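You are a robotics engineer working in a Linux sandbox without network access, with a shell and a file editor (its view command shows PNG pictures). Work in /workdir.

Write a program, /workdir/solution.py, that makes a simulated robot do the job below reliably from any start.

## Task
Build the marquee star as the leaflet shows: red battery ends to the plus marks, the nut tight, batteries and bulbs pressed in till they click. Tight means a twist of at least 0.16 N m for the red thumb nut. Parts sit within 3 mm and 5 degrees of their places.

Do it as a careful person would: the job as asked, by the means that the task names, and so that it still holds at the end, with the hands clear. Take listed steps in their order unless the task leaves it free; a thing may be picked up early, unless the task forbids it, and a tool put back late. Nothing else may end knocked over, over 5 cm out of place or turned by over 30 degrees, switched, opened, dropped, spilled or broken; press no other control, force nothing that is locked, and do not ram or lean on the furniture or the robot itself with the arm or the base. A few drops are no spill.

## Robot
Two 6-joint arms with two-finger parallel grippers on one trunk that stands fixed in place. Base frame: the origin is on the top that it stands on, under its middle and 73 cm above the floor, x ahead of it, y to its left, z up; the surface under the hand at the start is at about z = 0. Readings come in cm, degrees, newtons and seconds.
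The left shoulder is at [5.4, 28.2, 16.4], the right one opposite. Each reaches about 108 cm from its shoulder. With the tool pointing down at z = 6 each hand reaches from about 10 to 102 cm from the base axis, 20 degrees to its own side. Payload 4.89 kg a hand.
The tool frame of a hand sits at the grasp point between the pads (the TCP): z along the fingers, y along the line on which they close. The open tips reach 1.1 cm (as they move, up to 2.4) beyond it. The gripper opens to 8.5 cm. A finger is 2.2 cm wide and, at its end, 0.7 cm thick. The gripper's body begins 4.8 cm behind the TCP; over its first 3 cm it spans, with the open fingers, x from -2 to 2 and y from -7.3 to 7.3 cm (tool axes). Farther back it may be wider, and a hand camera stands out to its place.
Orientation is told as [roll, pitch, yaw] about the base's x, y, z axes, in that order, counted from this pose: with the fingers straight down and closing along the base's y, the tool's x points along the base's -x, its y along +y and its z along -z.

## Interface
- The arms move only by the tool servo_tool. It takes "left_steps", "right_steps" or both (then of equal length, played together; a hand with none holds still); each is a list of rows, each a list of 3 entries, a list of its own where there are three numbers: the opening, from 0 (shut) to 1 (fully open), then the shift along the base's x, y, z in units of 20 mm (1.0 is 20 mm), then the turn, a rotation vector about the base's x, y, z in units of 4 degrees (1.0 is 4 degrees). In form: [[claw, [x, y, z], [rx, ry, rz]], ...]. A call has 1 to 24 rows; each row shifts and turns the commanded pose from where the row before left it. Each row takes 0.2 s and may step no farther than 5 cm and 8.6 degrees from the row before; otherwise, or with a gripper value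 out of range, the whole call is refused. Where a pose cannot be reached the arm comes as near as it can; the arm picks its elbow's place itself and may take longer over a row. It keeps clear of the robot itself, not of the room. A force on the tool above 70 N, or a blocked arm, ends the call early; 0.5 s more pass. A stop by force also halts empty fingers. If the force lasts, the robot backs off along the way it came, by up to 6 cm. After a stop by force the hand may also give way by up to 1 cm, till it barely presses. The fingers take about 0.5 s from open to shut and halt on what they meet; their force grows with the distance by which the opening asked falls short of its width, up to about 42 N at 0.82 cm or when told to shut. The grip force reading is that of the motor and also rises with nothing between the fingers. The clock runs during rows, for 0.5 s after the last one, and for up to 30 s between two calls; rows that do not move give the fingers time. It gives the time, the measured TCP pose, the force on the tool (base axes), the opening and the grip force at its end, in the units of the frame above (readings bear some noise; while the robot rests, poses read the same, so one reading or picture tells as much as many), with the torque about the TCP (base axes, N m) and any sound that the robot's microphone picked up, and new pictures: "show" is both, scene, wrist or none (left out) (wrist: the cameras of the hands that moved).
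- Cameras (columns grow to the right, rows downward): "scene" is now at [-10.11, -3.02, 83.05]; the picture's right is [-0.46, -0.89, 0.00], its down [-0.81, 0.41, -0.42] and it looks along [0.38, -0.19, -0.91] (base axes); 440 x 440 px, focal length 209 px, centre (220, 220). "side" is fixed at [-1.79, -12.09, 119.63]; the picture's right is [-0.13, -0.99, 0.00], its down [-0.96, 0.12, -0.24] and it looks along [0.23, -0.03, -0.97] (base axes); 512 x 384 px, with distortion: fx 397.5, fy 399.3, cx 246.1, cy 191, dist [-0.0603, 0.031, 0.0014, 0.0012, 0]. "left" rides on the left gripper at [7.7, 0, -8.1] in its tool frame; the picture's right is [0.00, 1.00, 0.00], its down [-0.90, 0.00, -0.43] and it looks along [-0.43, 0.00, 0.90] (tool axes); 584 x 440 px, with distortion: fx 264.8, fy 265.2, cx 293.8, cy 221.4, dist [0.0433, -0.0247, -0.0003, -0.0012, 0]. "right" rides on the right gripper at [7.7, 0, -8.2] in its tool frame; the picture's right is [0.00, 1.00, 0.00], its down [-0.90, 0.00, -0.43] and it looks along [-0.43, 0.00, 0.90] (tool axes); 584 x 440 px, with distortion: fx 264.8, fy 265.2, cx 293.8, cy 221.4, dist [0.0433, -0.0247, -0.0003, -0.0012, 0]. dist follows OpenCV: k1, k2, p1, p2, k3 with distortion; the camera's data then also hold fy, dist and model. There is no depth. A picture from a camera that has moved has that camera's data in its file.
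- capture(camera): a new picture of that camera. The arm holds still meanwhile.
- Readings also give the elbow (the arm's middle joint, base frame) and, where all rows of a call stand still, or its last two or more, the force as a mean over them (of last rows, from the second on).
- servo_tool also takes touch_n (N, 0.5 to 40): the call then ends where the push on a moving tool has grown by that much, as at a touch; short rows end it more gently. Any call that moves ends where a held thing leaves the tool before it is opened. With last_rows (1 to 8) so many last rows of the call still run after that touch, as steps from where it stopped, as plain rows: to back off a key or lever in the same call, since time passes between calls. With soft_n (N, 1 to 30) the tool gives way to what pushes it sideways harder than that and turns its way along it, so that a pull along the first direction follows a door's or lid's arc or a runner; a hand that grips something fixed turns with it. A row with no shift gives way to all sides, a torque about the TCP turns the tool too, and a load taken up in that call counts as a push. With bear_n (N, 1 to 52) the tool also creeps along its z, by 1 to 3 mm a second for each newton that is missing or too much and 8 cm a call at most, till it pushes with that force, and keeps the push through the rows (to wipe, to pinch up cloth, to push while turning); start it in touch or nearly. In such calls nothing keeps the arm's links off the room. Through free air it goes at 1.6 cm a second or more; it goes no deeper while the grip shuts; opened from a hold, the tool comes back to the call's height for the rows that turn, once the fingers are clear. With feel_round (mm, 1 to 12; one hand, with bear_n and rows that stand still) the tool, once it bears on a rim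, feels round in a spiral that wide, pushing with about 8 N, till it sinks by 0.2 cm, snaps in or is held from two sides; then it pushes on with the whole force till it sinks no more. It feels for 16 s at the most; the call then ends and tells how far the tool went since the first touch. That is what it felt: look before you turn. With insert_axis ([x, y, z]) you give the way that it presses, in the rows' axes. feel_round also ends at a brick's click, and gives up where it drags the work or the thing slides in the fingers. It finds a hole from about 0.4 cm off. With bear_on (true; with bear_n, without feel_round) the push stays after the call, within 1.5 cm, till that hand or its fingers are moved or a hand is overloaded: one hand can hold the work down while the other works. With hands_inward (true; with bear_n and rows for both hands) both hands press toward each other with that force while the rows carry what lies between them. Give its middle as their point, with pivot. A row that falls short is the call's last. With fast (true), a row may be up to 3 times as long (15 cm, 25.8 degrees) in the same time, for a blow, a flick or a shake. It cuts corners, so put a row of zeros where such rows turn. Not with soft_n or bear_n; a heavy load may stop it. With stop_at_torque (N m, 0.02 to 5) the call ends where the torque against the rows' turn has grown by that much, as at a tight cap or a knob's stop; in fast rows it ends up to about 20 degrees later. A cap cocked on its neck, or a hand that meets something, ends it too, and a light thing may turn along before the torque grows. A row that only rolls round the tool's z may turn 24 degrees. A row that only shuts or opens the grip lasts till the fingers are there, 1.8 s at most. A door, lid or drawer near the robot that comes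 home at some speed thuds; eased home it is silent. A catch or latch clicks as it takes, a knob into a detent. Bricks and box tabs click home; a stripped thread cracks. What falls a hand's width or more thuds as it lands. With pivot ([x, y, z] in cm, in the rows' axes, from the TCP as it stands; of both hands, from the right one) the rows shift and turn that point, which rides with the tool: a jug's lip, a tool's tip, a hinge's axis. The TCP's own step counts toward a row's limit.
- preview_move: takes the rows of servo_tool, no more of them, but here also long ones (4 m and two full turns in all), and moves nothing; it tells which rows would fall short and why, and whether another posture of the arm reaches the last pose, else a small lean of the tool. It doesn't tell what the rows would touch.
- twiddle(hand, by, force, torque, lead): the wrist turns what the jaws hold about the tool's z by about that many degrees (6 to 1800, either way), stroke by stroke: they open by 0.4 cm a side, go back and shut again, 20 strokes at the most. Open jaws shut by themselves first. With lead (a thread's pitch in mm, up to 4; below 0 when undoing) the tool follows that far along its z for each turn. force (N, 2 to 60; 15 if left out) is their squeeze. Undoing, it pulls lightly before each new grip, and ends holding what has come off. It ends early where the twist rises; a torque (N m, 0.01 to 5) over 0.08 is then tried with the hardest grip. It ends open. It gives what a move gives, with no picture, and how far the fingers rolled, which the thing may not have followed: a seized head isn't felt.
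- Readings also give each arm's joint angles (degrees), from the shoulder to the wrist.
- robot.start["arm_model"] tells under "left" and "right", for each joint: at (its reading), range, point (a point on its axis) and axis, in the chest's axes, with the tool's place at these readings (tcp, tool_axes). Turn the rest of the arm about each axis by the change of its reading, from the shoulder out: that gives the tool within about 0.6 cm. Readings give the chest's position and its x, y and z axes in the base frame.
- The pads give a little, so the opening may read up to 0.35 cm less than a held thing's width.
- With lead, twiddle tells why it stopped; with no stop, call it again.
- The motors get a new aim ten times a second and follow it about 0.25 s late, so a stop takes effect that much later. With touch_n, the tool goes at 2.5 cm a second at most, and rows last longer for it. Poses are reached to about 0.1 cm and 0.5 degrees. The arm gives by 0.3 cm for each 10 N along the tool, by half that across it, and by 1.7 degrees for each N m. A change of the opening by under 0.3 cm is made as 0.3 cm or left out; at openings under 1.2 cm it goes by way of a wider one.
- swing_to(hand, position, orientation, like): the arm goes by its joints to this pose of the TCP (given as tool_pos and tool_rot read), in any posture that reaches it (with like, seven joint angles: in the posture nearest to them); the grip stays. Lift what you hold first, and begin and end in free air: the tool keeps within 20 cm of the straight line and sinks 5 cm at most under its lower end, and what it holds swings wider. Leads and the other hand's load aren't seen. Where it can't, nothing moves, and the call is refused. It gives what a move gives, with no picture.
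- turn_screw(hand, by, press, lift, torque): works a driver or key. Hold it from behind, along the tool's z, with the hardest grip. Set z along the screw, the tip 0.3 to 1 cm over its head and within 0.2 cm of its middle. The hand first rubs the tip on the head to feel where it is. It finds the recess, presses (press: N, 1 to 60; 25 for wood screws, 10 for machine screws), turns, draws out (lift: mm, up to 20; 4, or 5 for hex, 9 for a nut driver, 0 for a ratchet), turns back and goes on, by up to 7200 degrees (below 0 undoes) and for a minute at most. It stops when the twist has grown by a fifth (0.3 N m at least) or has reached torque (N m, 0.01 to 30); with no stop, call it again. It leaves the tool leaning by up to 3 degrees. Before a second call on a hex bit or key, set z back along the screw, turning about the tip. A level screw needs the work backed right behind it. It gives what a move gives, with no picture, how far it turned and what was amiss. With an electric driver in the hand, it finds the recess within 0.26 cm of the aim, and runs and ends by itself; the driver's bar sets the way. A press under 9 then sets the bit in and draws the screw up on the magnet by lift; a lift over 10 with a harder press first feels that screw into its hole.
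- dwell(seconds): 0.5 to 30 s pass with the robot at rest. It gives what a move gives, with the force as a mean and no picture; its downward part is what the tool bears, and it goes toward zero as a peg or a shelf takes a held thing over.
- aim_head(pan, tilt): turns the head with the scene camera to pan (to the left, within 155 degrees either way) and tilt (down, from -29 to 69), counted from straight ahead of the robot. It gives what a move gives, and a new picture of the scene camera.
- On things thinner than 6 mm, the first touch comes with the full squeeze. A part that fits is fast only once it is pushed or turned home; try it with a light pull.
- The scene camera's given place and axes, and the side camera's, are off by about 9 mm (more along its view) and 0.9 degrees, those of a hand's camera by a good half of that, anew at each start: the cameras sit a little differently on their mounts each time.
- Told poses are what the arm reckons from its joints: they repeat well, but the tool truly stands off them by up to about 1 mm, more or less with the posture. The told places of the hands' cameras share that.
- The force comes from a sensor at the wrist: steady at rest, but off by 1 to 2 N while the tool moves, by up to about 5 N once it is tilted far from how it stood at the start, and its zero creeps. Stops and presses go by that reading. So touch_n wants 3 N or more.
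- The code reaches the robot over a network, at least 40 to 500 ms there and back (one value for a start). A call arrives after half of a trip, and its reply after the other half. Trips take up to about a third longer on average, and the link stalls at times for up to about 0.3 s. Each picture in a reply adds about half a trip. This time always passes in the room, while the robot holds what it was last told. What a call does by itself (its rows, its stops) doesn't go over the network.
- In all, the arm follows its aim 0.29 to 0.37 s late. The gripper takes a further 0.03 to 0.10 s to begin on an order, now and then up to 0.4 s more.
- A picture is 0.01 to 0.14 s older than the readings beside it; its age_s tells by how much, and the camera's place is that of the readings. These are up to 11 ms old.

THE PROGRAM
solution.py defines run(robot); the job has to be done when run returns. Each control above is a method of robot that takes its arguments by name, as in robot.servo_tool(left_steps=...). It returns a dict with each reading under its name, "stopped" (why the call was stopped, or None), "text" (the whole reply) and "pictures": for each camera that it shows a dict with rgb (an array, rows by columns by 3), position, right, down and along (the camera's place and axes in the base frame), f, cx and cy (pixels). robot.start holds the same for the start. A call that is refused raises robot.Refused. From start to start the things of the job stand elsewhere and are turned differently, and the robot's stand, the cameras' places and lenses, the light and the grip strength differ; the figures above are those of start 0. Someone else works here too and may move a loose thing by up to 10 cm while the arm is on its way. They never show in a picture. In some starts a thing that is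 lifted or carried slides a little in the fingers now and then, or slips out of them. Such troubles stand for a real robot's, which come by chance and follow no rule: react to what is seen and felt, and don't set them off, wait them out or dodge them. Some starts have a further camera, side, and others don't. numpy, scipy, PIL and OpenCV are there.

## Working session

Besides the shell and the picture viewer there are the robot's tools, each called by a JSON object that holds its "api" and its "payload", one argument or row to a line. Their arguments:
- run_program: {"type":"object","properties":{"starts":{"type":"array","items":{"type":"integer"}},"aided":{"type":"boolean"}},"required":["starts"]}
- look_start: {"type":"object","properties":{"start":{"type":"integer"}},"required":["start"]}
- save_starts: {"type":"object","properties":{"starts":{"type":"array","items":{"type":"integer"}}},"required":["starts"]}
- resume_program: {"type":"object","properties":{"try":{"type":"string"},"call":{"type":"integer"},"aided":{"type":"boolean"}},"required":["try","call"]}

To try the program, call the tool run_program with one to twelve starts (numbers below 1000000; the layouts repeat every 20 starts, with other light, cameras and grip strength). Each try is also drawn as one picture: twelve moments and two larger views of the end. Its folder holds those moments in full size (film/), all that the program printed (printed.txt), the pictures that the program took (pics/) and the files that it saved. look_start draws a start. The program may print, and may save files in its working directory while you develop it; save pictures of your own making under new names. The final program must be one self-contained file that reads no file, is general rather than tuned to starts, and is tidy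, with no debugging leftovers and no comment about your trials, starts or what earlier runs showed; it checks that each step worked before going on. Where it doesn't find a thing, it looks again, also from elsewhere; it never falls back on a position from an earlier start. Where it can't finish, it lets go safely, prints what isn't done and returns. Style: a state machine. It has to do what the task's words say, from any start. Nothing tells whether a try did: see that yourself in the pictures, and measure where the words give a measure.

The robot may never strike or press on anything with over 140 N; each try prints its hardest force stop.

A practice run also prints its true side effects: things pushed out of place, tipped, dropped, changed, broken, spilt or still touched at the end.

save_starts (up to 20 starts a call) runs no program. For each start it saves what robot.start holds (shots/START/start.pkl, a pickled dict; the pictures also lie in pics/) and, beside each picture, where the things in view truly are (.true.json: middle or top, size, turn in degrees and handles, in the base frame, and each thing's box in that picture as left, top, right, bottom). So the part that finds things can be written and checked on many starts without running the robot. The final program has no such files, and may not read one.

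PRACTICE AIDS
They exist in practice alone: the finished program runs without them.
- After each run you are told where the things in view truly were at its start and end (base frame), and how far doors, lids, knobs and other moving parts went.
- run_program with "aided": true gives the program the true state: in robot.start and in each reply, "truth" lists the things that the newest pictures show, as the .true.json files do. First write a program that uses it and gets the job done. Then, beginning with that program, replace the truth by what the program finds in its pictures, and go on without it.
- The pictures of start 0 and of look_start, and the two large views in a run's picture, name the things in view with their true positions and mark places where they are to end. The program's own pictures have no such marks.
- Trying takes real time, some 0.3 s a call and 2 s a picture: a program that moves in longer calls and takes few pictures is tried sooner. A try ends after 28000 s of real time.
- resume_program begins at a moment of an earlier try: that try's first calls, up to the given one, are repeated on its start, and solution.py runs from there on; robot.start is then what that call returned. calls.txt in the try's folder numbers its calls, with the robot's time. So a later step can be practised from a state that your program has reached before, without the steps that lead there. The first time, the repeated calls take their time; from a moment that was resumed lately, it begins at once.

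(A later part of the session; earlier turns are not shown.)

```bash
cd /workdir && cat src/d_parts.py src/e_bench.py
```

```text
# ---------------------------------------------------------------- the parts and how they look

GLOBE, COLLAR, STEM_END = 1.15, 1.65, 3.55
BULBS, DISCS = ("red bulb", "gold bulb"), ("rosette", "nut")
WIDTHS = {"red bulb": 2.3, "gold bulb": 2.3, "battery": 1.4, "keeper": 1.8, "rosette": 4.2, "nut": 2.5, "face": 2.8}


def balls(points, radius):
    return np.c_[np.reshape(points, (-1, 3)), np.broadcast_to(radius, np.size(points) // 3)]


# Each kind as a cluster of balls: across the axis (level), across it again, along it, radius.
BULB_BODY = balls(np.outer([0, -1.35, -2.1, -2.6, -3.1], UP), [GLOBE, 0.82, 0.5, 0.5, 0.5])
BODIES = {"red bulb": BULB_BODY, "gold bulb": BULB_BODY,
          "battery": balls(np.outer(np.linspace(-1.85, 1.85, 7), UP), 0.7),
          "keeper": balls([(x, 0, z) for x in (-0.68, 0, 0.68) for z in np.linspace(-2.68, 2.68, 11)], 0.22),
          "rosette": balls(np.vstack([circle(0 * UP, 1.65, 14), circle(0 * UP, 0.8, 5)]), 0.45),
          "nut": balls([circle(z * UP, r, 10) for z, r in ((-0.3, 0.55), (0.0, 0.9), (0.3, 0.9))], 0.35)}


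def body(kind, centre, axis):
    """The centres of a kind's balls for many poses at once."""
    level = unit(np.cross(UP, axis) + 1e-6 * EY)
    return centre[..., None, :] + BODIES[kind][:, :3] @ np.stack([level, np.cross(axis, level), axis], -2)


@dataclass(eq=False)
class Part:
    """A bulb's centre is that of its globe and its axis runs from the stem to the globe.

    A battery's axis points to its red end, a keeper's along its length, a disc's along its hole.
    """
    kind: str
    centre: np.ndarray
    axis: np.ndarray
    score: float = 0.0

    def at(self, along):
        return self.centre + np.multiply.outer(along, self.axis)

    @property
    def balls(self):
        return balls(body(self.kind, self.centre, self.axis), BODIES[self.kind][:, 3])

    def in_hand(self, tool):
        return Part(self.kind, (self.centre - tool.p) @ tool.R, self.axis @ tool.R, self.score)

    def carried(self, tool):
        return Part(self.kind, tool.p + tool.R @ self.centre, tool.R @ self.axis, self.score)


class Edges:
    """Contrasts across the edges that a round part would show in a view, for many poses at once."""

    def __init__(self, view, centre, axis, blur):
        self.view, self.centre, self.axis = view, centre[:, None], axis[:, None]
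        self.sight = unit(view.eye - self.centre)
        self.side = unit(np.cross(self.axis, self.sight) + 1e-6)
        self.front = np.cross(self.side, self.axis)
        self.facing = np.sign(np.sum(self.axis * self.sight, -1, keepdims=True))
        self.gap = blur + 1.1 * norm(view.eye - centre.mean(0)) / view.focal[0]

    def across(self, image, points, outward):
        inner, outer = self.view.sample(image, self.view.project(points + np.multiply.outer([-self.gap, self.gap], outward)))
        return inner - outer

    def radial(self, angles, front=None):
        angles = np.radians(angles)[:, None]
        return np.cos(angles) * (self.front if front is None else front) + np.sin(angles) * self.side

    def ball(self, image, radius):
        outward = self.radial(np.linspace(-140, 140, 24), np.cross(self.sight, self.side))
        return self.across(image, self.centre + radius * outward, outward)

    def sides(self, image, start, end, radius, count):
        along = np.repeat(np.linspace(start, end, count), 2)[:, None]
        outward = self.radial(np.tile([-90, 90], count))
        return self.across(image, self.centre + along * self.axis + radius * outward, outward)

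    def seam(self, image, along, radius, way):
        """The near half of a circle round the axis, crossed along the axis."""
        points = self.centre + along * self.axis + radius * self.radial(np.linspace(-60, 60, 7))
        return self.across(image, points, way * self.axis + 0 * points)

    def end(self, image, along, radius, way, count=7):
        """The half of an end's rim that belongs to the outline."""
        outward = -way * self.facing * self.radial(np.linspace(-75, 75, count))
        return self.across(image, self.centre + along * self.axis + radius * outward, 0.8 * (outward + way * self.axis))

    def mean(self, image, offsets):
        return self.view.sample(image, self.view.project(self.centre + offsets)).mean(1)

    def on_ball(self, image, radius):
        return self.mean(image, radius * self.radial(np.linspace(-135, 135, 10), np.cross(self.sight, self.side)))

    def on_band(self, image, along, radius):
        return self.mean(image, along * self.axis + radius * self.radial(np.linspace(-50, 50, 6)))

    def on_end(self, image, along, radius):
        return self.mean(image, self.facing * along * self.axis + radius * self.radial(np.arange(0, 360, 30)))

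    def ring(self, image, along, radius):
        outward = self.radial(np.arange(0, 360, 30))
        return self.across(image, self.centre + self.facing * along * self.axis + radius * outward, outward)


def lighter(contrast, scale=0.4):
    return np.tanh(contrast / scale).mean(1)


def differing(contrast):
    return np.tanh(np.abs(contrast).max(2) / 0.3).mean(1)


def bulb_score(e, colour, radius):
    pale, tones = e.view.pale, e.view.tones
    collar = (lighter(e.seam(pale, -1.09, 0.86, 1), 0.6) + lighter(e.seam(pale, -1.59, 0.86, -1), 0.6)
              + lighter(e.sides(pale, -1.2, -1.5, 0.86, 3))) / 3
    flanks, tip = e.sides(tones, -2.0, -3.25, 0.485, 7), e.end(tones, -3.58, 0.38, -1)
    stem = 0.4 * differing(flanks) + 0.35 * lighter(flanks[..., 2]) + 0.25 * differing(tip)
    neutral = ramp(e.on_band(e.view.tint, -1.36, 0.86), 0.45, 0.15)
    return (0.5 * e.ball(colour, radius).mean(1) + neutral * (0.27 * collar + 0.23 * stem)) * ramp(e.on_ball(colour, 0.8), -0.2, 0.8)


def battery_score(e):
    red, teal = e.view.red, e.view.teal
    return (0.35 * e.sides(teal, -2.3, 0.8, 0.7, 10).mean(1) + 0.25 * e.sides(red, 1.2, 2.3, 0.7, 4).mean(1)
            + 0.1 * e.seam(red, 1.0, 0.7, -1).mean(1) + 0.1 * e.seam(teal, 1.0, 0.7, 1).mean(1)
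            + 0.1 * e.seam(red, 2.45, 0.7, 1).mean(1) + 0.1 * e.seam(teal, -2.45, 0.7, -1).mean(1))


def nut_score(e):
    outline = sum(e.end(e.view.red, along, 1.23, way, 12).mean(1) for along, way in ((0.65, 1), (-0.3, -1))) / 2
    hole = -lighter(e.ring(e.view.bright, 0.65, 0.28), 0.6)
    return (0.6 * outline + 0.4 * hole) * ramp(e.on_end(e.view.red, 0.65, 0.75), -0.2, 0.8)


def rosette_score(e):
    outline = sum(e.end(e.view.glitter, 0.3 * way, 2.12, way, 12).mean(1) for way in (1, -1))
    hole = -lighter(e.ring(e.view.bright, 0.45, 0.335), 0.6)
    return (0.5 * outline + 0.5 * hole) * ramp(e.on_end(e.view.beige, 0.45, 1.2), -0.2, 0.7)


def keeper_score(e):
    level = unit(np.cross(UP, e.axis))
    top = e.centre + 0.2 * np.cross(e.axis, level)
    along, across = np.linspace(-2.6, 2.6, 9)[:, None] * e.axis, np.linspace(-0.7, 0.7, 5)[:, None] * level
    rims = [(top + along + 0.9 * way * level, way * level) for way in (1, -1)]
    rims += [(top + across + 2.9 * way * e.axis, way * e.axis) for way in (1, -1)]
    outline = [-lighter(e.across(e.view.bright, points, outward + 0 * points)) for points, outward in rims]
    outward = np.concatenate([np.cos(a) * level + np.sin(a) * e.axis for a in np.arange(12) * np.pi / 6], 1)
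    return 0.2 * sum(outline) + 0.2 * lighter(e.across(e.view.bright, top + 0.48 * outward, outward))


SCORES = {"red bulb": lambda e: bulb_score(e, e.view.red, 1.115),
          "gold bulb": lambda e: bulb_score(e, e.view.gold, 1.095),
          "battery": battery_score, "keeper": keeper_score, "nut": nut_score, "rosette": rosette_score}
LEAST_SCORE = {"red bulb": 0.53, "gold bulb": 0.34, "battery": 0.48, "keeper": 0.46, "nut": 0.64, "rosette": 0.56}
SIGNS = [("teal", 0.9, ["battery"]), ("gold", 1.15, ["gold bulb"]), ("red", 1.15, ["red bulb", "nut"]),
         ("glitter", 2.0, ["rosette"]), ("dark", 1.3, ["keeper"])]


def fit_part(guess, views, shift, turn, cost, rounds=18):
    """The pose near the guess whose edges best match the views, found by an evolving population.

    cost(kind, centres, axes) weighs against poses that are unlikely for other reasons.
    """
    random = np.random.default_rng(0)
    centre, axis = np.tile(guess.centre, (12, 1)), np.tile(guess.axis, (12, 1))
    for k in range(rounds):
        spread, count = 0.76 ** k, 100 if k == 0 else 14
        steps = random.normal(size=(2, 12 * count, 3)) * random.uniform(0.2, 1.2, (2, 12 * count, 1)) * spread
        steps[:, :12] = 0
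        centre = np.tile(centre, (count, 1)) + shift * steps[0]
        axis = unit(np.tile(axis, (count, 1)) + turn * steps[1])
        scores = np.mean([SCORES[guess.kind](Edges(view, centre, axis, 0.5 * shift * spread ** 1.5))
                          for view in views], 0)
        best = np.argsort(-scores + cost(guess.kind, centre, axis))[:12]
        centre, axis = centre[best], axis[best]
    return Part(guess.kind, centre[0], axis[0], scores[best[0]])


# ---------------------------------------------------------------- the bench round the tray (tray's frame)

BOARD_LOW, BOARD_HIGH = vec(-13.55, -41.9, -9.0), vec(42.0, 41.9, BOARD_TOP)
LEAFLET_FOOT, LEAFLET_HALF, LEAFLET_RISE, ROOM_WALL = 18.8, 21.0, 29.7 * direction(0, 60.5), 43.5
CUPS = np.array([(-2.02 + 6.05 * i, 17.4 + 5.45 * j, 0) for i in range(2) for j in range(5)])
PINS = np.array([(x, y, 0) for x in (-10.2, -8.4) for y in (18.1, 22.0, 25.9, 29.8)])
KEEPER_PEG = vec(-7.95, 37.5, 0)


def columns(feet, heights, radius):
    return balls(np.reshape(feet, (-1, 1, 3)) * (EX + EY) + np.outer(heights, UP), radius)


FIXTURES = np.vstack([
    columns(CUPS, [1.5, 2.1], 1.1), columns([circle(cup, 0.75, 8) for cup in CUPS], [2.85], 0.36),
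    columns(PINS, [1.3, 1.8], 0.33), columns(KEEPER_PEG, [1.3, 2.0, 2.6], 0.45),
    columns(star_outline(13.6, 6.55, 0, 0.45), [2.0, 2.9, WALL_TOP - 0.25], 0.25),
    columns(circle(0 * UP, 7.5, 5, 36), [1.7, 2.6], 0.65), columns(0 * UP, np.arange(3.6, STUD_TOP, 0.47), 0.32),
    balls([line(foot, foot + LEAFLET_RISE, 1.3) for foot in
           line(vec(LEAFLET_FOOT + 0.9, -20.3, BOARD_TOP), vec(LEAFLET_FOOT + 0.9, 20.3, BOARD_TOP), 1.3)], 1.0)])
TRAY_INSIDE = np.vstack([
    columns([circle(socket, 0.6, 6) for socket in SOCKETS], [2.0, SOCKET_TOP - 0.28], 0.28),
    columns(POSTS, [2.0, SOCKET_TOP - 0.4], 0.4), columns(0 * UP, [1.7, 2.3, 2.9], 0.45),
    columns([(x + side, y, 0) for x in (-2.03, 2.03) for side in (-0.9, 0.9) for y in (-1.85, -1.55, 1.55, 1.85)],
            [1.6, 2.0], 0.17),
    columns([(x + side, y, 0) for x in (-2.03, 2.03) for side in (-0.4, 0, 0.4) for y in (-2.8, 2.8)], [1.9, 2.5], 0.17)])

# The gripper as boxes: x from and to, y from and to (from the pad's face or the middle), height over the tips.
FINGER_BOXES = np.array([(-1.1, 1.1, 0, 0.75, 0, 3.8), (-0.8, 0.8, 0, 1.4, 1.2, 3.8),
                         (-1.35, 1.35, 0, 2.2, 3.0, 4.0), (-1.4, 1.4, 0, 3.1, 3.8, 5.5)])
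BODY_BOXES = np.array([(-2.0, 2.0, 1.0, 7.0, 5.3, 10), (-2.0, 2.0, -1, 7.0, 7.0, 10),
                       (-5.7, 3.9, -1, 3.9, 10, 24), (3.9, 10.0, -1, 4.5, 9.5, 14)])


def hand_boxes(opening):
    """Middles and half sizes of the boxes of one half of the gripper, in the tool's frame."""
    boxes = np.vstack([FINGER_BOXES + opening / 2 * vec(0, 0, 1, 1, 0, 0), BODY_BOXES]).reshape(-1, 3, 2)
    boxes[:, 2] = np.where(np.arange(len(boxes)) < len(boxes) - 3, tip_reach(opening), 2.4)[:, None] - boxes[:, 2]
    return boxes.mean(2), np.ptp(boxes, axis=2) / 2


def box_distance(offset, half):
    beyond = np.abs(offset) - half
    return norm(np.maximum(beyond, 0)) + np.minimum(beyond.max(-1), 0)


def hand_gap(pose, opening, things):
    """The least distance between the gripper and a set of balls (3 at the most)."""
    middles, halves = hand_boxes(opening)
    local = (things[:, :3] - pose.p) @ pose.R
    local[:, 1] = np.abs(local[:, 1])
    near = box_distance(local - vec(2, 0, -10), vec(8, 8, 13)) < 4
    return (box_distance(local[near, None] - middles, halves).min(1) - things[near, 3]).min(initial=3.0)


def inside_star(points, tip=13.4, notch=6.4):
    turn = np.radians(np.abs(wrap(np.degrees(np.arctan2(points[..., 1], points[..., 0])), 72)))
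    reach = np.hypot(points[..., 0], points[..., 1])
    edge = notch * direction(36) - tip * EX
    return (reach * np.cos(turn) - tip) * edge[1] - reach * np.sin(turn) * edge[0] < 0


class Bench:
    """What stands on the table: the board with its fixtures, the loose parts and the fitted ones."""

    def __init__(self, tray):
        self.tray, self.loose, self.fitted, self.face_on = tray, [], [], False

    def height_over_ground(self, points):
        local = self.tray.from_base(points)
        board = box_distance(local - (BOARD_LOW + BOARD_HIGH) / 2, (BOARD_HIGH - BOARD_LOW) / 2)
        star = np.where(inside_star(local), local[..., 2] - (FACE_TOP if self.face_on else TRAY_FLOOR), np.inf)
        return np.minimum(np.minimum(local[..., 2], board), star)

    def ground(self, point):
        local = self.tray.from_base(point)
        if inside_star(local):
            return FACE_TOP if self.face_on else TRAY_FLOOR
        return BOARD_TOP if np.all((BOARD_LOW < local)[:2] & (local < BOARD_HIGH)[:2]) else 0.0

    def off_star(self, point):
        return not inside_star(self.tray.from_base(point), 16.0, 7.4)

    def unrest(self, kind, centres, axes):
        """How far poses are from lying at rest: as low as may be, but not in the ground."""
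        points = body(kind, centres, axes)
        gap = (self.height_over_ground(points) - BODIES[kind][:, 3]).min(-1)
        return 0.12 * (points[..., 2].mean(-1) - gap) + 0.08 * np.abs(gap) + 0.2 * np.maximum(-gap - 0.15, 0)

    def leaflet_hides(self, view, point):
        eye, point = self.tray.from_base([view.eye, point])
        normal = unit(np.cross(EY, LEAFLET_RISE))
        near, far = (np.array([eye, point]) - vec(LEAFLET_FOOT, 0, BOARD_TOP)) @ normal
        return near * far < 0 and abs((eye + (point - eye) * near / (near - far))[1]) < LEAFLET_HALF + 0.5

    def showing(self, place, views):
        return [view for view in views if view.sees(place, 2.5) and not self.leaflet_hides(view, place)]

    def obstacles(self, skip=None):
        fixed = FIXTURES if self.face_on else np.vstack([FIXTURES, TRAY_INSIDE])
        parts = [part.balls for part in self.loose + self.fitted if part is not skip]
        return np.vstack([balls(self.tray.to_base(fixed[:, :3]), fixed[:, 3])] + parts)

    def clearance(self, arm, poses, opening, skip=None, held=None):
        """For each pose, the room left round the hand, the wrist and a held part (3 at the most).

        Room under the fingertips counts threefold, since heights are known best.
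        """
        things = self.obstacles(skip)
        middles, halves = hand_boxes(opening)
        corners = (middles[:, None] + halves[:, None] * np.array(list(product((-1, 1), repeat=3)))).reshape(-1, 3)
        corners = np.vstack([corners, corners * (1, -1, 1)])
        room = []
        for pose in poses:
            centre, across, axis = arm.wrist(pose)
            own = balls([centre - back * axis - aside * arm.inward * across
                         for back, aside in ((-1, 0), (5, 0), (11, 0), (10, 6.5), (10, 13))], 5.8)
            if held:
                own = np.vstack([own, held.carried(pose).balls])
            gaps = [hand_gap(pose, opening, things),
                    (cdist(things[:, :3], own[:, :3]) - things[:, 3:] - own[:, 3]).min()]
            own = np.vstack([own, balls(pose.p + corners @ pose.R.T, 0.0)])
            gaps.append(3 * (self.height_over_ground(own[:, :3]) - own[:, 3]).min())
            gaps.append((ROOM_WALL - self.tray.from_base(own[:, :3])[:, 0] - own[:, 3]).min())
            room.append(min(gaps))
        return np.array(room)

    def identify(self, kind, place, views):
        """The part of this kind that lies at the place, or None."""
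        views = sorted(self.showing(place, views), key=lambda view: norm(view.eye - place))[:3]
        if not views:
            return None

        def unrest(*pose):
            return self.unrest(*pose) * (3 if len(views) == 1 else 1)

        axis, turn = (UP, 0.3) if kind in DISCS else (0 * UP, 1.0)
        first = fit_part(Part(kind, place, axis), views, 0.7, turn, unrest, 14)
        second = fit_part(Part(kind, first.centre, axis), views, 0.12 if kind in BULBS else 0.5, turn, unrest, 14)
        part = fit_part(max(first, second, key=lambda p: p.score), views, 0.15, 0.25, unrest, 14)
        return part if part.score > LEAST_SCORE[kind] else None

    def update(self, views, wanted=lambda place: True):
        """Brings the list of loose parts up to date, at the wanted places that the views show."""
        self.loose = [part for part in self.loose if not (wanted(part.centre) and self.showing(part.centre, views))]
        for colour, size, kinds in SIGNS:
            spots = [(view, spot) for view in views for spot in view.spots(getattr(view, colour), size, 1.7)]
            tried = []
            for view, spot in sorted(spots, key=lambda s: norm(s[0].eye - s[1])):
                spot = view.at_height(spot, self.ground(spot) + 0.9)
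                known = self.loose + self.fitted
                if (not wanted(spot) or self.leaflet_hides(view, spot)
                        or any((norm(b[:, :3] - spot) - b[:, 3]).min() < 0.3 for b in [p.balls for p in known] + tried)):
                    continue
                tried.append(balls(spot, 0.3))
                parts = [part for part in (self.identify(kind, spot, views) for kind in kinds) if part]
                best = max(parts, key=lambda part: part.score, default=None)
                if best and all(norm(best.centre - other.centre) > 1.3 for other in known):
                    self.loose.append(best)
```

```bash
cd /workdir && cat src/f_grasp.py src/g_worker.py
```

```text
# ---------------------------------------------------------------- grasps

Grasp = namedtuple("Grasp", "pose width cost")


def grasp_at(point, R, width, aside, height, cost):
    """The grasp that has the point between the pads, aside from their middle and this far over the tips."""
    return Grasp(Pose(point - R @ vec(aside, 0, tip_reach(width) - height), R), width, cost)


def heading_and_rise(axis):
    return bearing(axis), 90 - angle_between(axis, UP)


def fitting_grasps(part):
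    """Grasps from which the part can go straight to its place."""
    (heading, rise), width = heading_and_rise(part.axis), WIDTHS[part.kind]
    if part.kind in BULBS:
        for slant, turn in product((26, 30, 34), (0, -7, 7)):
            if 20 < 90 - rise - slant < 53:
                yield grasp_at(part.centre, attitude(heading + turn, 90 - rise - slant), width, -0.4, 0.6,
                               abs(slant - 30) / 50 + abs(turn) / 70)
    elif part.kind == "battery":
        for way, end in product((1, -1), (1, -1)):
            pitch = 12 * end - rise
            yield grasp_at(part.at(1.55 * end), attitude(heading + 90 * (1 - way), way * pitch), width, 0, 0.35,
                           abs(pitch) / 100 + 0.2 * (way < 0))
    elif part.kind == "keeper":
        for turn, along in product((0, 180), (0, -1.7, 1.7)):
            raised = part.centre[2] > 1.5 and along == 0
            yield grasp_at(part.at(along), attitude(heading + turn), width, 0, 0.4 if raised else 0.12, abs(along) / 4)
    elif rise > 77:
        for yaw in range(0, 360, 10):
            yield grasp_at(part.centre, attitude(yaw), width, 0, 0.3, 0)


def shifting_grasps(part):
    """Grasps that will do for taking the part to a clear place."""
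    (heading, rise), width = heading_and_rise(part.axis), WIDTHS[part.kind]
    if part.kind in BULBS:
        holds = [*product([0], [width], np.add.outer((0, 180), range(-40, 41, 10)).flat, (-0.8, -0.4, 0, 0.4, 0.8),
                          (0.6, 0.2)),
                 *product([-2.1], [1.72], (0, 180), [0], [0.4]), *product((-2.85, -3.3, -3.9), [1.0], (0, 180), [0], [0.3]),
                 *product([-1.2], [4.7], (90, 270), (-0.6, 0, 0.6), [0.55])]
    elif part.kind in DISCS:
        holds = product([0], [width], range(0, 360, 10 if rise > 77 else 180), (-0.5, 0, 0.5), (0.3, 0))
    else:
        holds = product((-2, -1, 0, 1, 2), [width], (0, 180), [0], (0.45, 0.2) if part.kind == "battery" else [0.12])
    leans = np.vstack([0 * UP, circle(0 * UP, 18, 4 if part.kind in BULBS + ("battery",) else 0, heading)])
    for (along, width, turn, aside, height), lean in product(holds, leans):
        grasp = grasp_at(part.at(along), rotation(lean) @ attitude(heading + turn), width, aside, height,
                         norm(lean) / 120 + abs(aside) / 5 + abs(along) / 12 + 0.15 * (height < 0.25) + 0.3 * (width > 4.5))
        if part.kind not in BULBS or along or hand_gap(grasp.pose, width, part.balls) > -0.03:
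            yield grasp


def seat_poses(held, goal):
    """Tool poses that put the held part at the goal."""
    if goal.kind in BULBS + DISCS:
        upright = rotation(swing(FINGERS_DOWN @ held.axis, UP)) @ FINGERS_DOWN
        attitudes = [rotation(yaw * UP) @ upright for yaw in range(0, 360, 15)]
    else:
        attitudes = []
        for axis in [goal.axis] + [-goal.axis] * (goal.kind == "keeper"):
            R = attitude(bearing(axis) - bearing(FINGERS_DOWN @ held.axis))
            attitudes.append(rotation(swing(R @ held.axis, axis)) @ R)
    return [Pose(goal.centre - R @ held.centre, R) for R in attitudes]


# ---------------------------------------------------------------- an arm at the bench

def at_height(pose, least):
    return Pose(np.r_[pose.p[:2], max(pose.p[2], least)], pose.R)


class Worker:
    """Moves an arm about the bench without touching anything, and looks, takes and lays down."""

    def __init__(self, arm, bench):
        self.arm, self.bench, self.held, self.held_width = arm, bench, None, 0.0
        self.hub = vec(38, -12 * arm.inward, 30)

    def room(self, poses, opening=None, skip=None):
        return self.bench.clearance(self.arm, poses, self.arm.opening if opening is None else opening, skip)

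    def awkwardness(self, pose):
        twist = abs(self.arm.twist(pose))
        return np.inf if twist > TWIST_LIMIT else 0.1 * (twist / 180) ** 2

    def route(self, stops):
        """A clear path to the first stop, from which the arm also reaches the others; else None."""
        arm, goal, previews = self.arm, stops[0], 0
        hub = Pose(self.hub, attitude(lean_and_yaw(goal.R)[1]))
        for height, detour in ((13, []), (19, []), (26, []), (19, [hub]), (34, [hub])):
            up, over = at_height(arm.aim, height), at_height(goal, height)
            if norm((goal.p - arm.aim.p)[:2]) < 10 and height == 13 and angle_between(goal.R, arm.aim.R).max() < 15:
                up, over = at_height(arm.aim, min(goal.p[2], height)), at_height(goal, min(arm.aim.p[2], height))
            crossing = [up] + arm.path(detour + [over], 2.0, up)
            if self.bench.clearance(arm, crossing, max(arm.opening, self.held_width), held=self.held).min() < 0.8:
                continue
            if previews and not detour:
                continue
            path = arm.path([up, up] + detour + [over, over, goal], 2.5 if self.held else 4.0)
            if arm.can_follow(path + arm.path(stops[1:], start=goal)):
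                return path
            previews += 1
            if detour:
                break
        return None

    def go_to_first(self, options, tries=8, picture=False):
        """Goes to the first of the options (stops, thing) that is in reach and returns its thing, else None."""
        failed = []
        for stops, thing in options:
            if any(angle_between(stops[0].R, pose.R).max() < 22 and norm(stops[0].p - pose.p) < 6 for pose in failed):
                continue
            path = self.route(stops)
            if path:
                self.arm.glide(path, picture)
                return thing
            failed.append(stops[0])
            if len(failed) >= tries:
                break
        return None

    def look(self, place, distance, yaw, offsets=(0.0,), pitch=12):
        """Views of a place from about this yaw, one for each sideways offset; none if it is out of reach."""
        options = []
        for turn in (0, -30, 30, -60, 60, -90, 90, -135, 135, 180):
            pose = looking_at(place, distance, yaw + turn, pitch)
            stops = [shifted(pose, offset * pose.R[:, 1]) for offset in offsets]
            if max(map(self.awkwardness, stops)) < 1 and self.room(stops).min() > 1.0:
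                options.append((stops, stops))
        stops = self.go_to_first(options, 5, picture=True)
        views = [self.arm.view()] if stops else []
        for stop in (stops or [])[1:]:
            self.arm.move(stop, picture=True)
            views.append(self.arm.view())
        return views

    def look_closely(self, place, yaw):
        self.arm.opening = min(self.arm.opening, 4.0)
        return self.look(place, 19, yaw, (4.5, -4.5)) or self.look(place, 26, yaw, (5.5, -5.5), 0)

    def rank(self, part, grasps, least):
        """The grasps with room enough round the fingers, the best first."""
        grasps = [grasp for grasp in grasps if self.awkwardness(grasp.pose) < 1]
        rooms = [self.room([grasp.pose], grasp.width + 0.4, part)[0] for grasp in grasps]
        merits = [2 * min(room, 0.45) - grasp.cost - self.awkwardness(grasp.pose) for grasp, room in zip(grasps, rooms)]
        return [grasps[k] for k in np.argsort(merits)[::-1] if rooms[k] > least]

    def take(self, part, grasps):
        """Takes the part by the first of the grasps that is in reach; returns whether one was."""
        arm = self.arm
        arm.opening = min(max(arm.opening, 3.0), 5.5)
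        grasp = self.go_to_first([([shifted(g.pose, 5 * UP), g.pose], g) for g in grasps])
        if grasp is None:
            return False
        spares = (1.4, 1.0, 0.7, 0.55, 0.4)
        arm.opening = grasp.width + next((spare for spare in spares
                                          if self.room([grasp.pose], grasp.width + spare, part)[0] > 0.28), spares[-1])
        arm.move(shifted(grasp.pose, 3.2 * UP))
        if arm.feel(grasp.pose) and arm.pose.p[2] > grasp.pose.p[2] + 0.25:
            raise Trouble(f"the fingers met something above the {part.kind}")
        self.bench.loose = [other for other in self.bench.loose if other is not part]
        arm.grip(0.0)
        if abs(arm.width + 0.1 - grasp.width) > 0.35:
            raise Trouble(f"the fingers did not close on the {part.kind} as expected")
        self.held, self.held_width = part.in_hand(grasp.pose), grasp.width
        self.held.centre[1] *= grasp.width != WIDTHS[part.kind]
        arm.move(shifted(arm.aim, 5 * UP), step=1.0)
        self.check_hold()
        return True

    def check_hold(self):
        if self.arm.width < self.held_width - 0.6:
            self.held, self.held_width = None, 0.0
            raise Trouble("the part slipped out of the fingers")

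    def look_in_hand(self):
        """Measures anew how the part sits in the fingers."""
        self.check_hold()
        view = self.arm.view()
        expected, closing = self.held.carried(view.tool), view.tool.R[:, 1]

        def unlikely(kind, centres, axes):
            return (np.abs((centres - expected.centre) @ closing) + (kind not in BULBS) * np.abs(axes @ closing)
                    + 0.05 * np.tanh(norm(centres - expected.centre) / 0.4)
                    + 0.04 * np.tanh(angle_between(axes, expected.axis) / 15))

        part = max((fit_part(expected, [view], shift, turn, unlikely) for shift, turn in ((0.15, 0.08), (0.6, 0.4))),
                   key=lambda p: p.score - unlikely(p.kind, p.centre, p.axis))
        if part.score < 0.55 * LEAST_SCORE[part.kind]:
            raise Trouble(f"the {part.kind} was not seen in the fingers")
        self.held = part.in_hand(view.tool)

    def let_go(self, spare=0.8, rise=4.0):
        self.arm.grip(self.arm.width + spare)
        self.held, self.held_width = None, 0.0
        self.arm.move(shifted(self.arm.aim, rise * UP), step=1.0)

    def clear_places(self):
        """Level places with nothing near them, the handiest first."""
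        things, places = self.bench.obstacles(), []
        for x, y in product(np.arange(24, 54, 2.0), np.arange(-4, 40, 2.0)):
            rim = circle(vec(x, y, 0), 4.6, 8)
            place = vec(x, y, self.bench.ground(rim[0]))
            if all(self.bench.ground(point) == place[2] for point in rim):
                free = (norm(things[:, :3] - place) - things[:, 3]).min()
                if free > 4.0:
                    places.append((norm(place - vec(40, 16, 0)) - 5 * min(free, 7), place))
        return [place for _, place in sorted(places, key=lambda entry: entry[0])]

    def layings(self):
        """Ways to lay the held part down at a clear place, where it is easy to take again."""
        held, width = self.held, self.held_width
        rise = 12 if held.kind in BULBS else 90 if held.kind in DISCS else 0
        for place, heading in product(self.clear_places()[:6], (-40, 10, -90, 60)):
            laid = Part(held.kind, place, direction(heading, rise))
            laid.centre = place + (BODIES[held.kind][:, 3] - laid.balls[:, 2] + place[2]).max() * UP
            if not self.rank(laid, fitting_grasps(laid), 0.3):
                continue
            R = attitude(heading if held.kind in DISCS else heading - bearing(FINGERS_DOWN @ held.axis))
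            R = rotation(swing(R @ held.axis, laid.axis)) @ R
            poses = [Pose(laid.centre + lift * UP - R @ held.centre, R) for lift in np.arange(0, 1.5, 0.1)]
            pose = next((pose for pose in poses if self.room([pose], width + 0.8)[0] > 0.25), None)
            if pose and self.awkwardness(pose) < 1:
                yield [shifted(pose, 5 * UP), pose], (pose, laid)

    def lay_aside(self):
        found = self.go_to_first(self.layings())
        if found is None:
            raise Trouble(f"there was no clear place for the {self.held.kind}")
        pose, laid = found
        self.check_hold()
        self.arm.move(shifted(pose, 1.5 * UP), step=1.5)
        self.arm.feel(shifted(pose, 0.03 * UP), 3.0)
        self.let_go()
        self.bench.loose.append(laid)
        return laid
```

```bash
cd /workdir && cat src/h_steps.py src/i_job.py dev/devtail.py
```

```text
# ---------------------------------------------------------------- the steps of the leaflet

class Step:
    """Puts one loose part at its goal. The kinds differ in how they go in and how they are made fast."""
    side = "left"
    hover, lift_range, spare, tolerance = 1.0, 0.0, 0.8, 0.25

    def __init__(self, name, kind, centre, axis):
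        self.name, self.kind, self.centre, self.axis = name, kind, vec(*centre), vec(*axis)
        self.part = self.worker = None

    def begin(self, worker):
        self.worker, self.arm, self.bench = worker, worker.arm, worker.bench
        tray = self.bench.tray
        self.goal = Part(self.kind, tray.to_base(self.centre), rotation(tray.yaw * UP) @ self.axis)

    def candidates(self):
        """The loose parts of this kind with their fitting grasps, the easiest first."""
        parts = [(part, self.good_grasps(part)) for part in self.bench.loose if part.kind == self.kind]
        return sorted(parts, key=lambda entry: (not entry[1], entry[0].centre[1]))

    def good_grasps(self, part):
        grasps = self.worker.rank(part, fitting_grasps(part), 0.25)
        return grasps if self.kind in BULBS + DISCS else [g for g in grasps if self.seats(part.in_hand(g.pose))]

    def locate(self):
        """Looks closely at a part of this kind; returns whether one is there."""
        for _ in range(4):
            candidates = self.candidates()
            if not candidates:
                break
            part, grasps = candidates[0]
            yaw = lean_and_yaw(grasps[0].pose.R)[1] if grasps and self.kind not in DISCS else -50
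            middle = part.balls[:, :3].mean(0)
            views = self.worker.look_closely(middle, yaw)
            self.bench.loose.remove(part)
            self.bench.update(views, lambda place: norm(place - middle) < 7.5)
            near = [other for other in self.bench.loose if other.kind == self.kind and norm(other.centre - part.centre) < 2.5]
            if near:
                self.part = min(near, key=lambda other: norm(other.centre - part.centre))
                return True
            self.bench.update(views, lambda place: 7.5 <= norm(place - middle) < 15 and self.bench.off_star(place))
        return False

    def take(self):
        """Takes the part; returns whether it can go to its goal as it is held."""
        if self.worker.take(self.part, self.good_grasps(self.part)):
            return True
        if not self.worker.take(self.part, self.worker.rank(self.part, shifting_grasps(self.part), -0.2)):
            raise Trouble(f"the fingers cannot get at the {self.kind}")
        return False

    def seats(self, held):
        """Tool poses at which to let go of the held part, the best first."""
        ranked = []
        for pose in seat_poses(held, self.goal):
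            lifts = np.arange(0, self.lift_range + 0.01, 0.1)
            rooms = self.worker.room([shifted(pose, lift * UP) for lift in lifts], WIDTHS[self.kind] + self.spare)
            k = int(np.argmax(rooms > 0.08))
            lean = -pose.R[:2, 2] @ direction(45)[:2]
            merit = min(rooms[k], 0.8) - lifts[k] + 0.4 * lean - self.worker.awkwardness(pose)
            if rooms[k] > 0.08 and merit > -np.inf:
                ranked.append((merit, shifted(pose, lifts[k] * UP)))
        return [pose for _, pose in sorted(ranked, key=lambda entry: -entry[0])]

    def above(self, seat):
        lowest = self.worker.held.carried(seat).balls
        return shifted(seat, (self.entry + self.hover - (lowest[:, 2] - lowest[:, 3]).min()) * UP)

    def bring(self):
        """Holds the part over its goal, as it sits in the fingers now; returns the tool pose at the goal."""
        worker, seat = self.worker, None
        for _ in range(4):
            seats = self.seats(worker.held)
            if seat:
                seats.sort(key=lambda pose: angle_between(pose.R, seat.R).max())
                if seats and angle_between(seats[0].R, seat.R).max() < 5 and norm(seats[0].p - seat.p) < 0.6:
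                    return seats[0]
            seat = worker.go_to_first([([self.above(pose), pose], pose) for pose in seats], picture=True)
            if seat is None:
                break
            worker.look_in_hand()
        raise Trouble(f"the {self.kind} cannot go in as it is held")

    def sink(self, seat, short=0.15):
        """Lowers the held part to the seat; where it catches on a rim, it feels round for the hole."""
        arm = self.arm
        arm.move(self.above(seat))
        for _ in range(3):
            target = Pose(np.r_[arm.aim.p[:2], seat.p[2] - 0.1], arm.aim.R)
            if not arm.feel(target) or arm.pose.p[2] < seat.p[2] + short:
                return self.worker.check_hold()
            self.worker.check_hold()
            arm.follow([arm.aim], bear_n=8, feel_round=4, insert_axis=[0, 0, -1])
        raise Trouble(f"the {self.kind} did not go down into its place")

    def fit(self):
        self.sink(self.bring())
        self.worker.let_go(self.spare, 6.0)

    def secure(self):
        pass

    def press(self, top, yaws):
        """Presses straight down with the shut fingers, harder by stages, till it clicks."""
        arm = self.arm
        arm.opening = 0.0
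        poses = [Pose(top + tip_reach(0) * UP, attitude(yaw)) for yaw in yaws]
        poses = [pose for pose in poses if self.worker.awkwardness(pose) < 1 and self.worker.room([pose])[0] > 0.1]
        pose = self.worker.go_to_first([([shifted(pose, 3 * UP), pose], pose) for pose in poses])
        if pose is None:
            raise Trouble(f"the fingers cannot reach down to the {self.name}")
        arm.feel(shifted(pose, -0.3 * UP))
        for force in (15, 30, 42, 52):
            arm.follow([arm.aim] * 4, bear_n=force)
            if arm.heard("click"):
                self.clicked = True
                break
        arm.move(shifted(arm.aim, 5 * UP), step=1.0)

    def seen_at_goal(self):
        views = self.worker.look_closely(self.goal.centre, lean_and_yaw(self.arm.aim.R)[1])
        return fit_part(self.goal, views, 0.25, 0.05, lambda *pose: 0)

    def check(self):
        part = self.seen_at_goal()
        print("CHECK", self.name, self.bench.tray.from_base(part.centre), part.axis, part.score)
        self.bench.fitted.append(self.goal)


class BatteryStep(Step):
    entry, lift_range, spare = STUD_TOP, 1.5, 0.45

    def fit(self):
        seat = self.bring()
        self.arm.move(self.above(seat))
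        self.arm.move(shifted(seat, 1.8 * UP), step=1.0)
        self.arm.feel(seat, 3.0)
        self.worker.check_hold()
        self.worker.let_go(self.spare, 6.0)

    def secure(self):
        outward = unit((self.goal.centre - self.bench.tray.origin) * (EX + EY))
        self.press(self.goal.centre + 0.7 * UP + 0.25 * outward, self.bench.tray.yaw + vec(0, 180))


class StudStep(Step):
    entry, lift_range, spare = STUD_TOP, 0.8, 0.5


class NutStep(Step):
    entry = STUD_TOP

    def fit(self):
        seat = self.bring()
        self.arm.move(self.above(seat))
        self.arm.feel(seat, 3.0)
        rep(self.arm, 'nut touch')
        self.arm.follow([self.arm.aim], bear_n=8, feel_round=4, insert_axis=[0, 0, -1])
        rep(self.arm, 'nut felt')
        self.worker.held = None

    def secure(self):
        for k in range(4):
            self.arm.reply = self.arm.robot.twiddle(hand=self.arm.side, by=720, force=20, torque=0.22, lead=1.0)
            rep(self.arm, 'nut twiddle')
            if self.arm.stopped or 'twist' in self.arm.reply['text']:
                break
        self.arm.lose_aim()
        self.arm.opening = self.arm.width
        self.arm.move(shifted(self.arm.aim, 5 * UP), step=1.0)


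class BulbStep(Step):
    entry, hover = FACE_TOP, 1.5

    def fit(self):
        self.sink(self.bring(), 0.9)
        self.worker.let_go(self.spare, 5.0)

    def secure(self):
        yaw = lean_and_yaw(self.arm.aim.R)[1]
        self.press(self.goal.centre + GLOBE * UP, yaw + vec(0, -30, 30, -60, 60, -90, 90, -135, 135))


class FaceStep(Step):
    """The star face is the right arm's. Its pose is that of the middle of its plate's top."""
    side, entry = "right", STUD_TOP
    RINGS = SOCKETS * (EX + EY)

    def __init__(self):
        super().__init__("star face", "face", (0, 0, FACE_TOP), UP)
        self.face = self.in_hand = self.taken_at = None

    def measure(self, views, guess, searches=(0.9, 0.4), firmness=0.3):
        """The face's pose near the guess from the coloured rings round its holes, or None."""
        def pose(q):
            return Pose(guess.p + q[:3], rotation(q[3:]) @ guess.R)

        def misfit(q):
            places = pose(q).p + self.RINGS @ pose(q).R.T
            return np.concatenate([view.project(places[k]) - pixel for view, k, pixel in rings] + [firmness * q])

        q = np.zeros(6)
        for search in searches:
            places = pose(q).p + self.RINGS @ pose(q).R.T
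            rings = [(view, k, find_ring(view, np.minimum(view.tint, 0.8), places[k], (0.57, 0.88), search))
                     for view in views for k in range(len(places))]
            rings = [ring for ring in rings if ring[2] is not None]
            if len(rings) < 3 * len(views) or not rings:
                return None
            q = least_squares(misfit, q, loss="cauchy", f_scale=1.0).x
        print("FACE", len(rings), q, np.median(np.abs(misfit(q))))
        return pose(q)

    def locate(self):
        outline = np.vstack([circle(centre, 0.72, 16) for centre in self.RINGS])
        tray = self.bench.tray
        for x, y in ((-2, -30), (-2, -45), (-2, -14), (10, -36), (-12, -36), (0, 0)):
            place = tray.to_base(vec(x, y, BOARD_TOP + 0.3 if y else FACE_TOP + 0.5))
            for view in self.worker.look(place, 32, 0):
                frame, score = find_star(view, np.maximum(view.red, view.gold), place[2], outline)
                print("FIND FACE", frame, score)
                guess = Pose(frame.origin + place[2] * UP, rotation(frame.yaw * UP))
                if self.measure([view], guess, (1.2,)):
                    self.face = self.measure(self.worker.look(guess.p, 24, 0, (4.5, -4.5)), guess)
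                    if self.face:
                        return True
        return False

    def take(self):
        arm, face = self.arm, self.face
        yaws = sorted((bearing(face.R[:, 0]) + 72 * k for k in range(5)), key=lambda yaw: abs(wrap(yaw - 10)))
        lean = rotation(swing(UP, face.R[:, 2]))
        grasps = [grasp_at(face.p + 0.7 * face.R[:, 2], lean @ attitude(yaw), WIDTHS["face"], 0, 0.5, 0) for yaw in yaws]
        arm.opening = 4.4
        grasp = self.worker.go_to_first([([shifted(g.pose, 4 * UP), g.pose], g) for g in grasps[:3]])
        if grasp is None:
            raise Trouble("the star face is out of reach")
        if arm.feel(grasp.pose) and arm.pose.p[2] > grasp.pose.p[2] + 0.3:
            raise Trouble("the fingers met something above the star face")
        arm.grip(0.0)
        if abs(arm.width + 0.1 - grasp.width) > 0.35:
            raise Trouble("the fingers did not close on the boss of the star face")
        self.taken_at, self.worker.held_width = grasp.pose, grasp.width
        self.in_hand = Pose((face.p - grasp.pose.p) @ grasp.pose.R, grasp.pose.R.T @ face.R)
        arm.move(at_height(arm.aim, grasp.pose.p[2] + 9.5), step=1.0)
        self.worker.check_hold()
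        return True

    def seat(self):
        face_yaw = bearing(self.arm.aim.R @ self.in_hand.R[:, 0])
        R = rotation((face_yaw + wrap(self.bench.tray.yaw - face_yaw, 72)) * UP) @ self.in_hand.R.T
        return Pose(self.goal.centre - R @ self.in_hand.p, R)

    def above(self, seat):
        return shifted(seat, (self.entry + self.hover + 0.3 - FACE_TOP) * UP)

    def carry(self, goal):
        """Carries the face level, in a bow round the arm's own foot."""
        here = self.arm.aim
        middle = vec(max(34.0, (here.p[0] + goal.p[0]) / 2), (here.p[1] + goal.p[1]) / 2, max(here.p[2], goal.p[2]))
        self.arm.move(Pose(middle, here.R), at_height(goal, middle[2]), goal, step=2.0, picture=True)

    def bring(self):
        arm, seat = self.arm, self.seat()
        self.carry(self.above(seat))
        for _ in range(4):
            self.worker.check_hold()
            view = arm.view()
            face = self.measure([view], Pose(view.tool.p + view.tool.R @ self.in_hand.p, view.tool.R @ self.in_hand.R),
                                (1.2, 0.4), 0.5)
            if face is None:
                break
            self.in_hand = Pose((face.p - view.tool.p) @ view.tool.R, view.tool.R.T @ face.R)
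            before, seat = seat, self.seat()
            if angle_between(before.R, seat.R).max() < 2 and norm(before.p - seat.p) < 0.3:
                return seat
            arm.move(self.above(seat), picture=True)
        raise Trouble("the star face does not sit well in the fingers")

    def check(self):
        tray = self.bench.tray
        face = self.measure(self.worker.look(self.goal.centre, 22, 0, (4.5, -4.5)), Pose(self.goal.centre, rotation(tray.yaw * UP)))
        print("CHECK face", tray.from_base(face.p), rotation_vector(face.R))
        self.bench.face_on = True


def leaflet():
    steps = [BatteryStep(f"{which} battery", "battery", (x, 0, 2.0), -EY) for which, x in (("first", -2.03), ("second", 2.03))]
    steps += [StudStep("keeper", "keeper", (0, 0, 2.93), EX), FaceStep(), StudStep("rosette", "rosette", (0, 0, 5.45), UP),
              NutStep("thumb nut", "nut", (0, 0, 6.55), UP)]
    for kind, sockets in zip(BULBS, (SOCKETS[:5], SOCKETS[5:])):
        steps += [BulbStep(f"{kind} {n + 1}", kind, (*sockets[k, :2], FACE_TOP + 1.6), UP) for n, k in enumerate((3, 4, 2, 0, 1))]
    return steps


# ---------------------------------------------------------------- the state machine

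PARKING = {"left": [Pose(vec(40, 28, 34), attitude(0)), Pose(vec(42, 40, 34), attitude(0))],
           "right": [Pose(vec(38, -27, 55), attitude(0)), Pose(vec(38, -24, 85), attitude(0, -70))]}
CALIBRATION_LOOKS = {"left": [(-90, 25, 24, 0), (-150, 5, 21, 0), (-60, -10, 24, 7), (10, 20, 24, 0), (-30, 12, 33, -12)],
                     "right": [(0, 25, 24, 0), (-70, 5, 21, 0), (40, -5, 24, 7), (100, 20, 24, 0), (0, 12, 33, -12)]}


class State(Enum):
    FIND_TRAY, NEXT_STEP, LOCATE, SEARCH, TAKE, LAY_ASIDE, FIT, SECURE, CHECK, RECOVER, FINISH, END = range(12)


class Job:
    """Each state is the method of the same name and returns the next state."""

    def __init__(self, robot):
        self.arms = {side: Arm(robot, side) for side in ("left", "right")}
        self.workers, self.active = {}, None
        self.steps, self.step = leaflet(), None
        self.searches = self.troubles = 0

    def run(self):
        state = State.FIND_TRAY
        while state is not State.END:
            try:
                state = getattr(self, state.name.lower())()
            except Trouble as trouble:
                print(f"{self.step.name if self.step else 'start'}: {trouble}")
                self.troubles += 1
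                state = State.RECOVER if state is not State.FINISH else State.END

    def park(self, side):
        arm = self.arms[side]
        arm.move(at_height(arm.aim, 22), at_height(arm.aim, 22), *PARKING[side])

    def use(self, side):
        """Gives the room over the tray to one arm."""
        if self.active != side:
            self.park("left" if side == "right" else "right")
            self.arms[side].move(PARKING[side][0], Pose(vec(38, -20 * self.arms[side].inward, 32), attitude(0)))
            self.active = side
        if side not in self.workers and self.workers:
            self.calibrate(side, self.workers["left"].bench.tray)

    def calibrate(self, side, tray, views=()):
        """Learns how the hand's camera sits, how it tints, and where the tray stands for this arm."""
        arm, views = self.arms[side], list(views)
        worker = Worker(arm, Bench(tray))
        for yaw, pitch, distance, offset in CALIBRATION_LOOKS[side]:
            views += worker.look(tray.to_base(2 * UP), distance, yaw, (offset,), pitch)
            arm.mount, tray, error = fit_camera(views, tray, arm.mount)
        if len(views) < 3 or error > 0.5:
            raise Trouble("the camera could not be calibrated on the tray")
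        arm.gains = white_balance(views, tray)
        worker.bench.tray = face_plus_marks(views, tray) if side == "left" else tray
        self.workers[side] = worker
        print("CAL", side, len(views), arm.mount, tray, error)

    def survey(self, places, wanted):
        worker = self.workers["left"]
        worker.arm.opening = min(worker.arm.opening, 4.0)
        views = [view for x, y in places for view in worker.look(worker.bench.tray.to_base(vec(x, y, 1)), 31, -20)]
        worker.bench.update(views, wanted)

    def find_tray(self):
        self.use("left")
        arm = self.arms["left"]
        for x, y in ((42, -20), (40, -34), (40, 0), (30, -20)):
            path = arm.path([Pose(vec(x, y, 33), attitude(0, 12))])
            if arm.can_follow(path):
                arm.glide(path, picture=True)
                view = arm.view()
                tray, score = find_star(view, view.red, WALL_TOP, star_outline(13.3, 6.35, 0, 0.1))
                if score > 0.55:
                    self.calibrate("left", tray, [view])
                    self.survey([(-12, 24), (1, 26), (14, 30), (14, 48), (1, 47), (-12, 45)], self.workers["left"].bench.off_star)
                    print("PARTS", sorted(p.kind[:3] for p in self.workers["left"].bench.loose))
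                    return State.NEXT_STEP
        raise Trouble("the tray was not found")

    def next_step(self):
        if not self.steps:
            return State.FINISH
        self.step, self.searches, self.troubles = self.steps[0], 0, 0
        self.use(self.step.side)
        self.step.begin(self.workers[self.step.side])
        return State.LOCATE

    def locate(self):
        return State.TAKE if self.step.locate() else State.SEARCH

    def search(self):
        return State.FINISH

    def take(self):
        return State.FIT if self.step.take() else State.LAY_ASIDE

    def lay_aside(self):
        self.step.worker.lay_aside()
        return State.LOCATE

    def fit(self):
        self.step.fit()
        return State.SECURE

    def secure(self):
        self.step.secure()
        return State.CHECK

    def check(self):
        self.step.check()
        self.workers["left"].bench.face_on |= self.step.kind == "face"
        self.steps.pop(0)
        return State.NEXT_STEP

    def recover(self):
        return State.END

    def finish(self):
        self.park(self.active)
        return State.END


def run(robot):
    Job(robot).run()


# ---- development logging
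import pickle, time, traceback
np.set_printoptions(suppress=True, precision=2, linewidth=170)
LOG=[]; TAG=['']; ROB=[None]
class Logged:
    def __init__(s,r):
        s._r=r; s.start=r.start; s.Refused=r.Refused; s.n=0; s.truth=r.start.get('truth'); s.t=0; ROB[0]=s
    def __getattr__(s,name):
        f=getattr(s._r,name)
        def call(**kw):
            try: rep=f(**kw)
            except s.Refused as e:
                print('    REFUSED',name,str(e)[:200]); raise
            s.n+=1
            light={k:v for k,v in rep.items() if k!='pictures'}
            light['pictures']={c:{a:b for a,b in p.items() if a!='rgb'} for c,p in rep.get('pictures',{}).items()}
            LOG.append((s.n,TAG[0],name,kw,light))
            s.t=rep.get('t',s.t)
            if rep.get('truth'): s.truth=rep['truth']
            extra=[l for l in rep['text'].split('\n') if not l.startswith(('left_','right_','chest','head','t:','left joints','right joints','every row'))]
            side='right' if 'right_steps' in kw else 'left'
            opts={k:v for k,v in kw.items() if k in('touch_n','bear_n','feel_round')}
            if name=='preview_move':
                if extra: print(f'    [{s.n}] no:',' | '.join(extra)[:110])
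            elif extra or opts or (name=='servo_tool' and len(kw[side+'_steps'])==1):
                print(f'    [{s.n} {s.t}]',opts or name[:7],rep.get(side+'_tool_pos'),'F',rep.get(side+'_wrist_force'),'w',rep.get(side+'_grip_width'),' | '.join(extra)[:300].replace("the force on the tool changed by as much as was asked; the commanded pose now lies on the row's line, as far along as the tool got",'touch'))
            return rep
        return call
def rep(a,tag=''): print(f'  {tag} [{a.robot.n}]',a.pose.p,a.reading('tool_rot'),'F',a.reading('wrist_force'),'M',a.reading('moment'),'w',a.width,a.reading('gripper_force'))
NAMES={'keeper':'battery keeper','battery':'teal battery','nut':'red thumb nut','rosette':'glitter rosette','red bulb':'red bulb','gold bulb':'gold bulb','face':'star face'}
def truth_of(p):
    T=[t for t in ROB[0].truth or [] if t['name']==NAMES[p.kind]]
    if not T: return ''
    c=p.at(-1.2) if p.kind in BULBS else p.centre
    t=min(T,key=lambda t:norm(c-t['centre']))
    return f"true {t['centre']} err {c-t['centre']} tilt {t.get('tilt')} yaw {t['yaw']} z {t.get('foot_top_z')}"
def _wrap_state(name):
    f=getattr(Job,name)
    def g(self):
        TAG[0]=f"{self.step.name if self.step else ''}:{name}"
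        if name!='next_step': print(f'== {TAG[0]} [{ROB[0].n} {ROB[0].t}]')
        r=f(self)
        if name=='locate' and self.step.part is not None and r is State.TAKE: p=self.step.part; print('  part',p.centre,p.axis,round(p.score,2),truth_of(p))
        if name=='check': print('  goal',self.step.goal.centre,truth_of(self.step.goal))
        return r
    setattr(Job,name,g)
for _s in State:
    if _s is not State.END: _wrap_state(_s.name.lower())
_lih=Worker.look_in_hand
def look_in_hand(self):
    b=self.held; _lih(self); h=self.held; p=h.carried(self.arm.pose)
    print(f'  inhand [{ROB[0].n}]',h.centre,h.axis,'moved',h.centre-b.centre,round(angle_between(h.axis,b.axis),1),'s',round(h.score,2),'lean,yaw',norm(lean_and_yaw(self.arm.pose.R)[0]).round(),lean_and_yaw(self.arm.pose.R)[1].round(),truth_of(p))
    LOG.append((ROB[0].n,'inhand','note',{'before':(b.kind,b.centre,b.axis),'after':(h.centre,h.axis,h.score)},{'pictures':{}}))
Worker.look_in_hand=look_in_hand
def run(robot):
    robot=Logged(robot); t0=time.time(); job=Job(robot)
    try: job.run()
    except Exception: traceback.print_exc()
    pickle.dump(LOG,open('log.pkl','wb'))
    if 'left' in job.workers:
        T=job.workers['left'].bench.tray
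        pickle.dump({s:(a.mount,a.gains) for s,a in job.arms.items()}|{'tray':(T.origin,T.yaw)},open('cal.pkl','wb'))
    print('real',round(time.time()-t0),'sim',robot.t,'calls',robot.n,'left',[s.name for s in job.steps][:1],len(job.steps))
```

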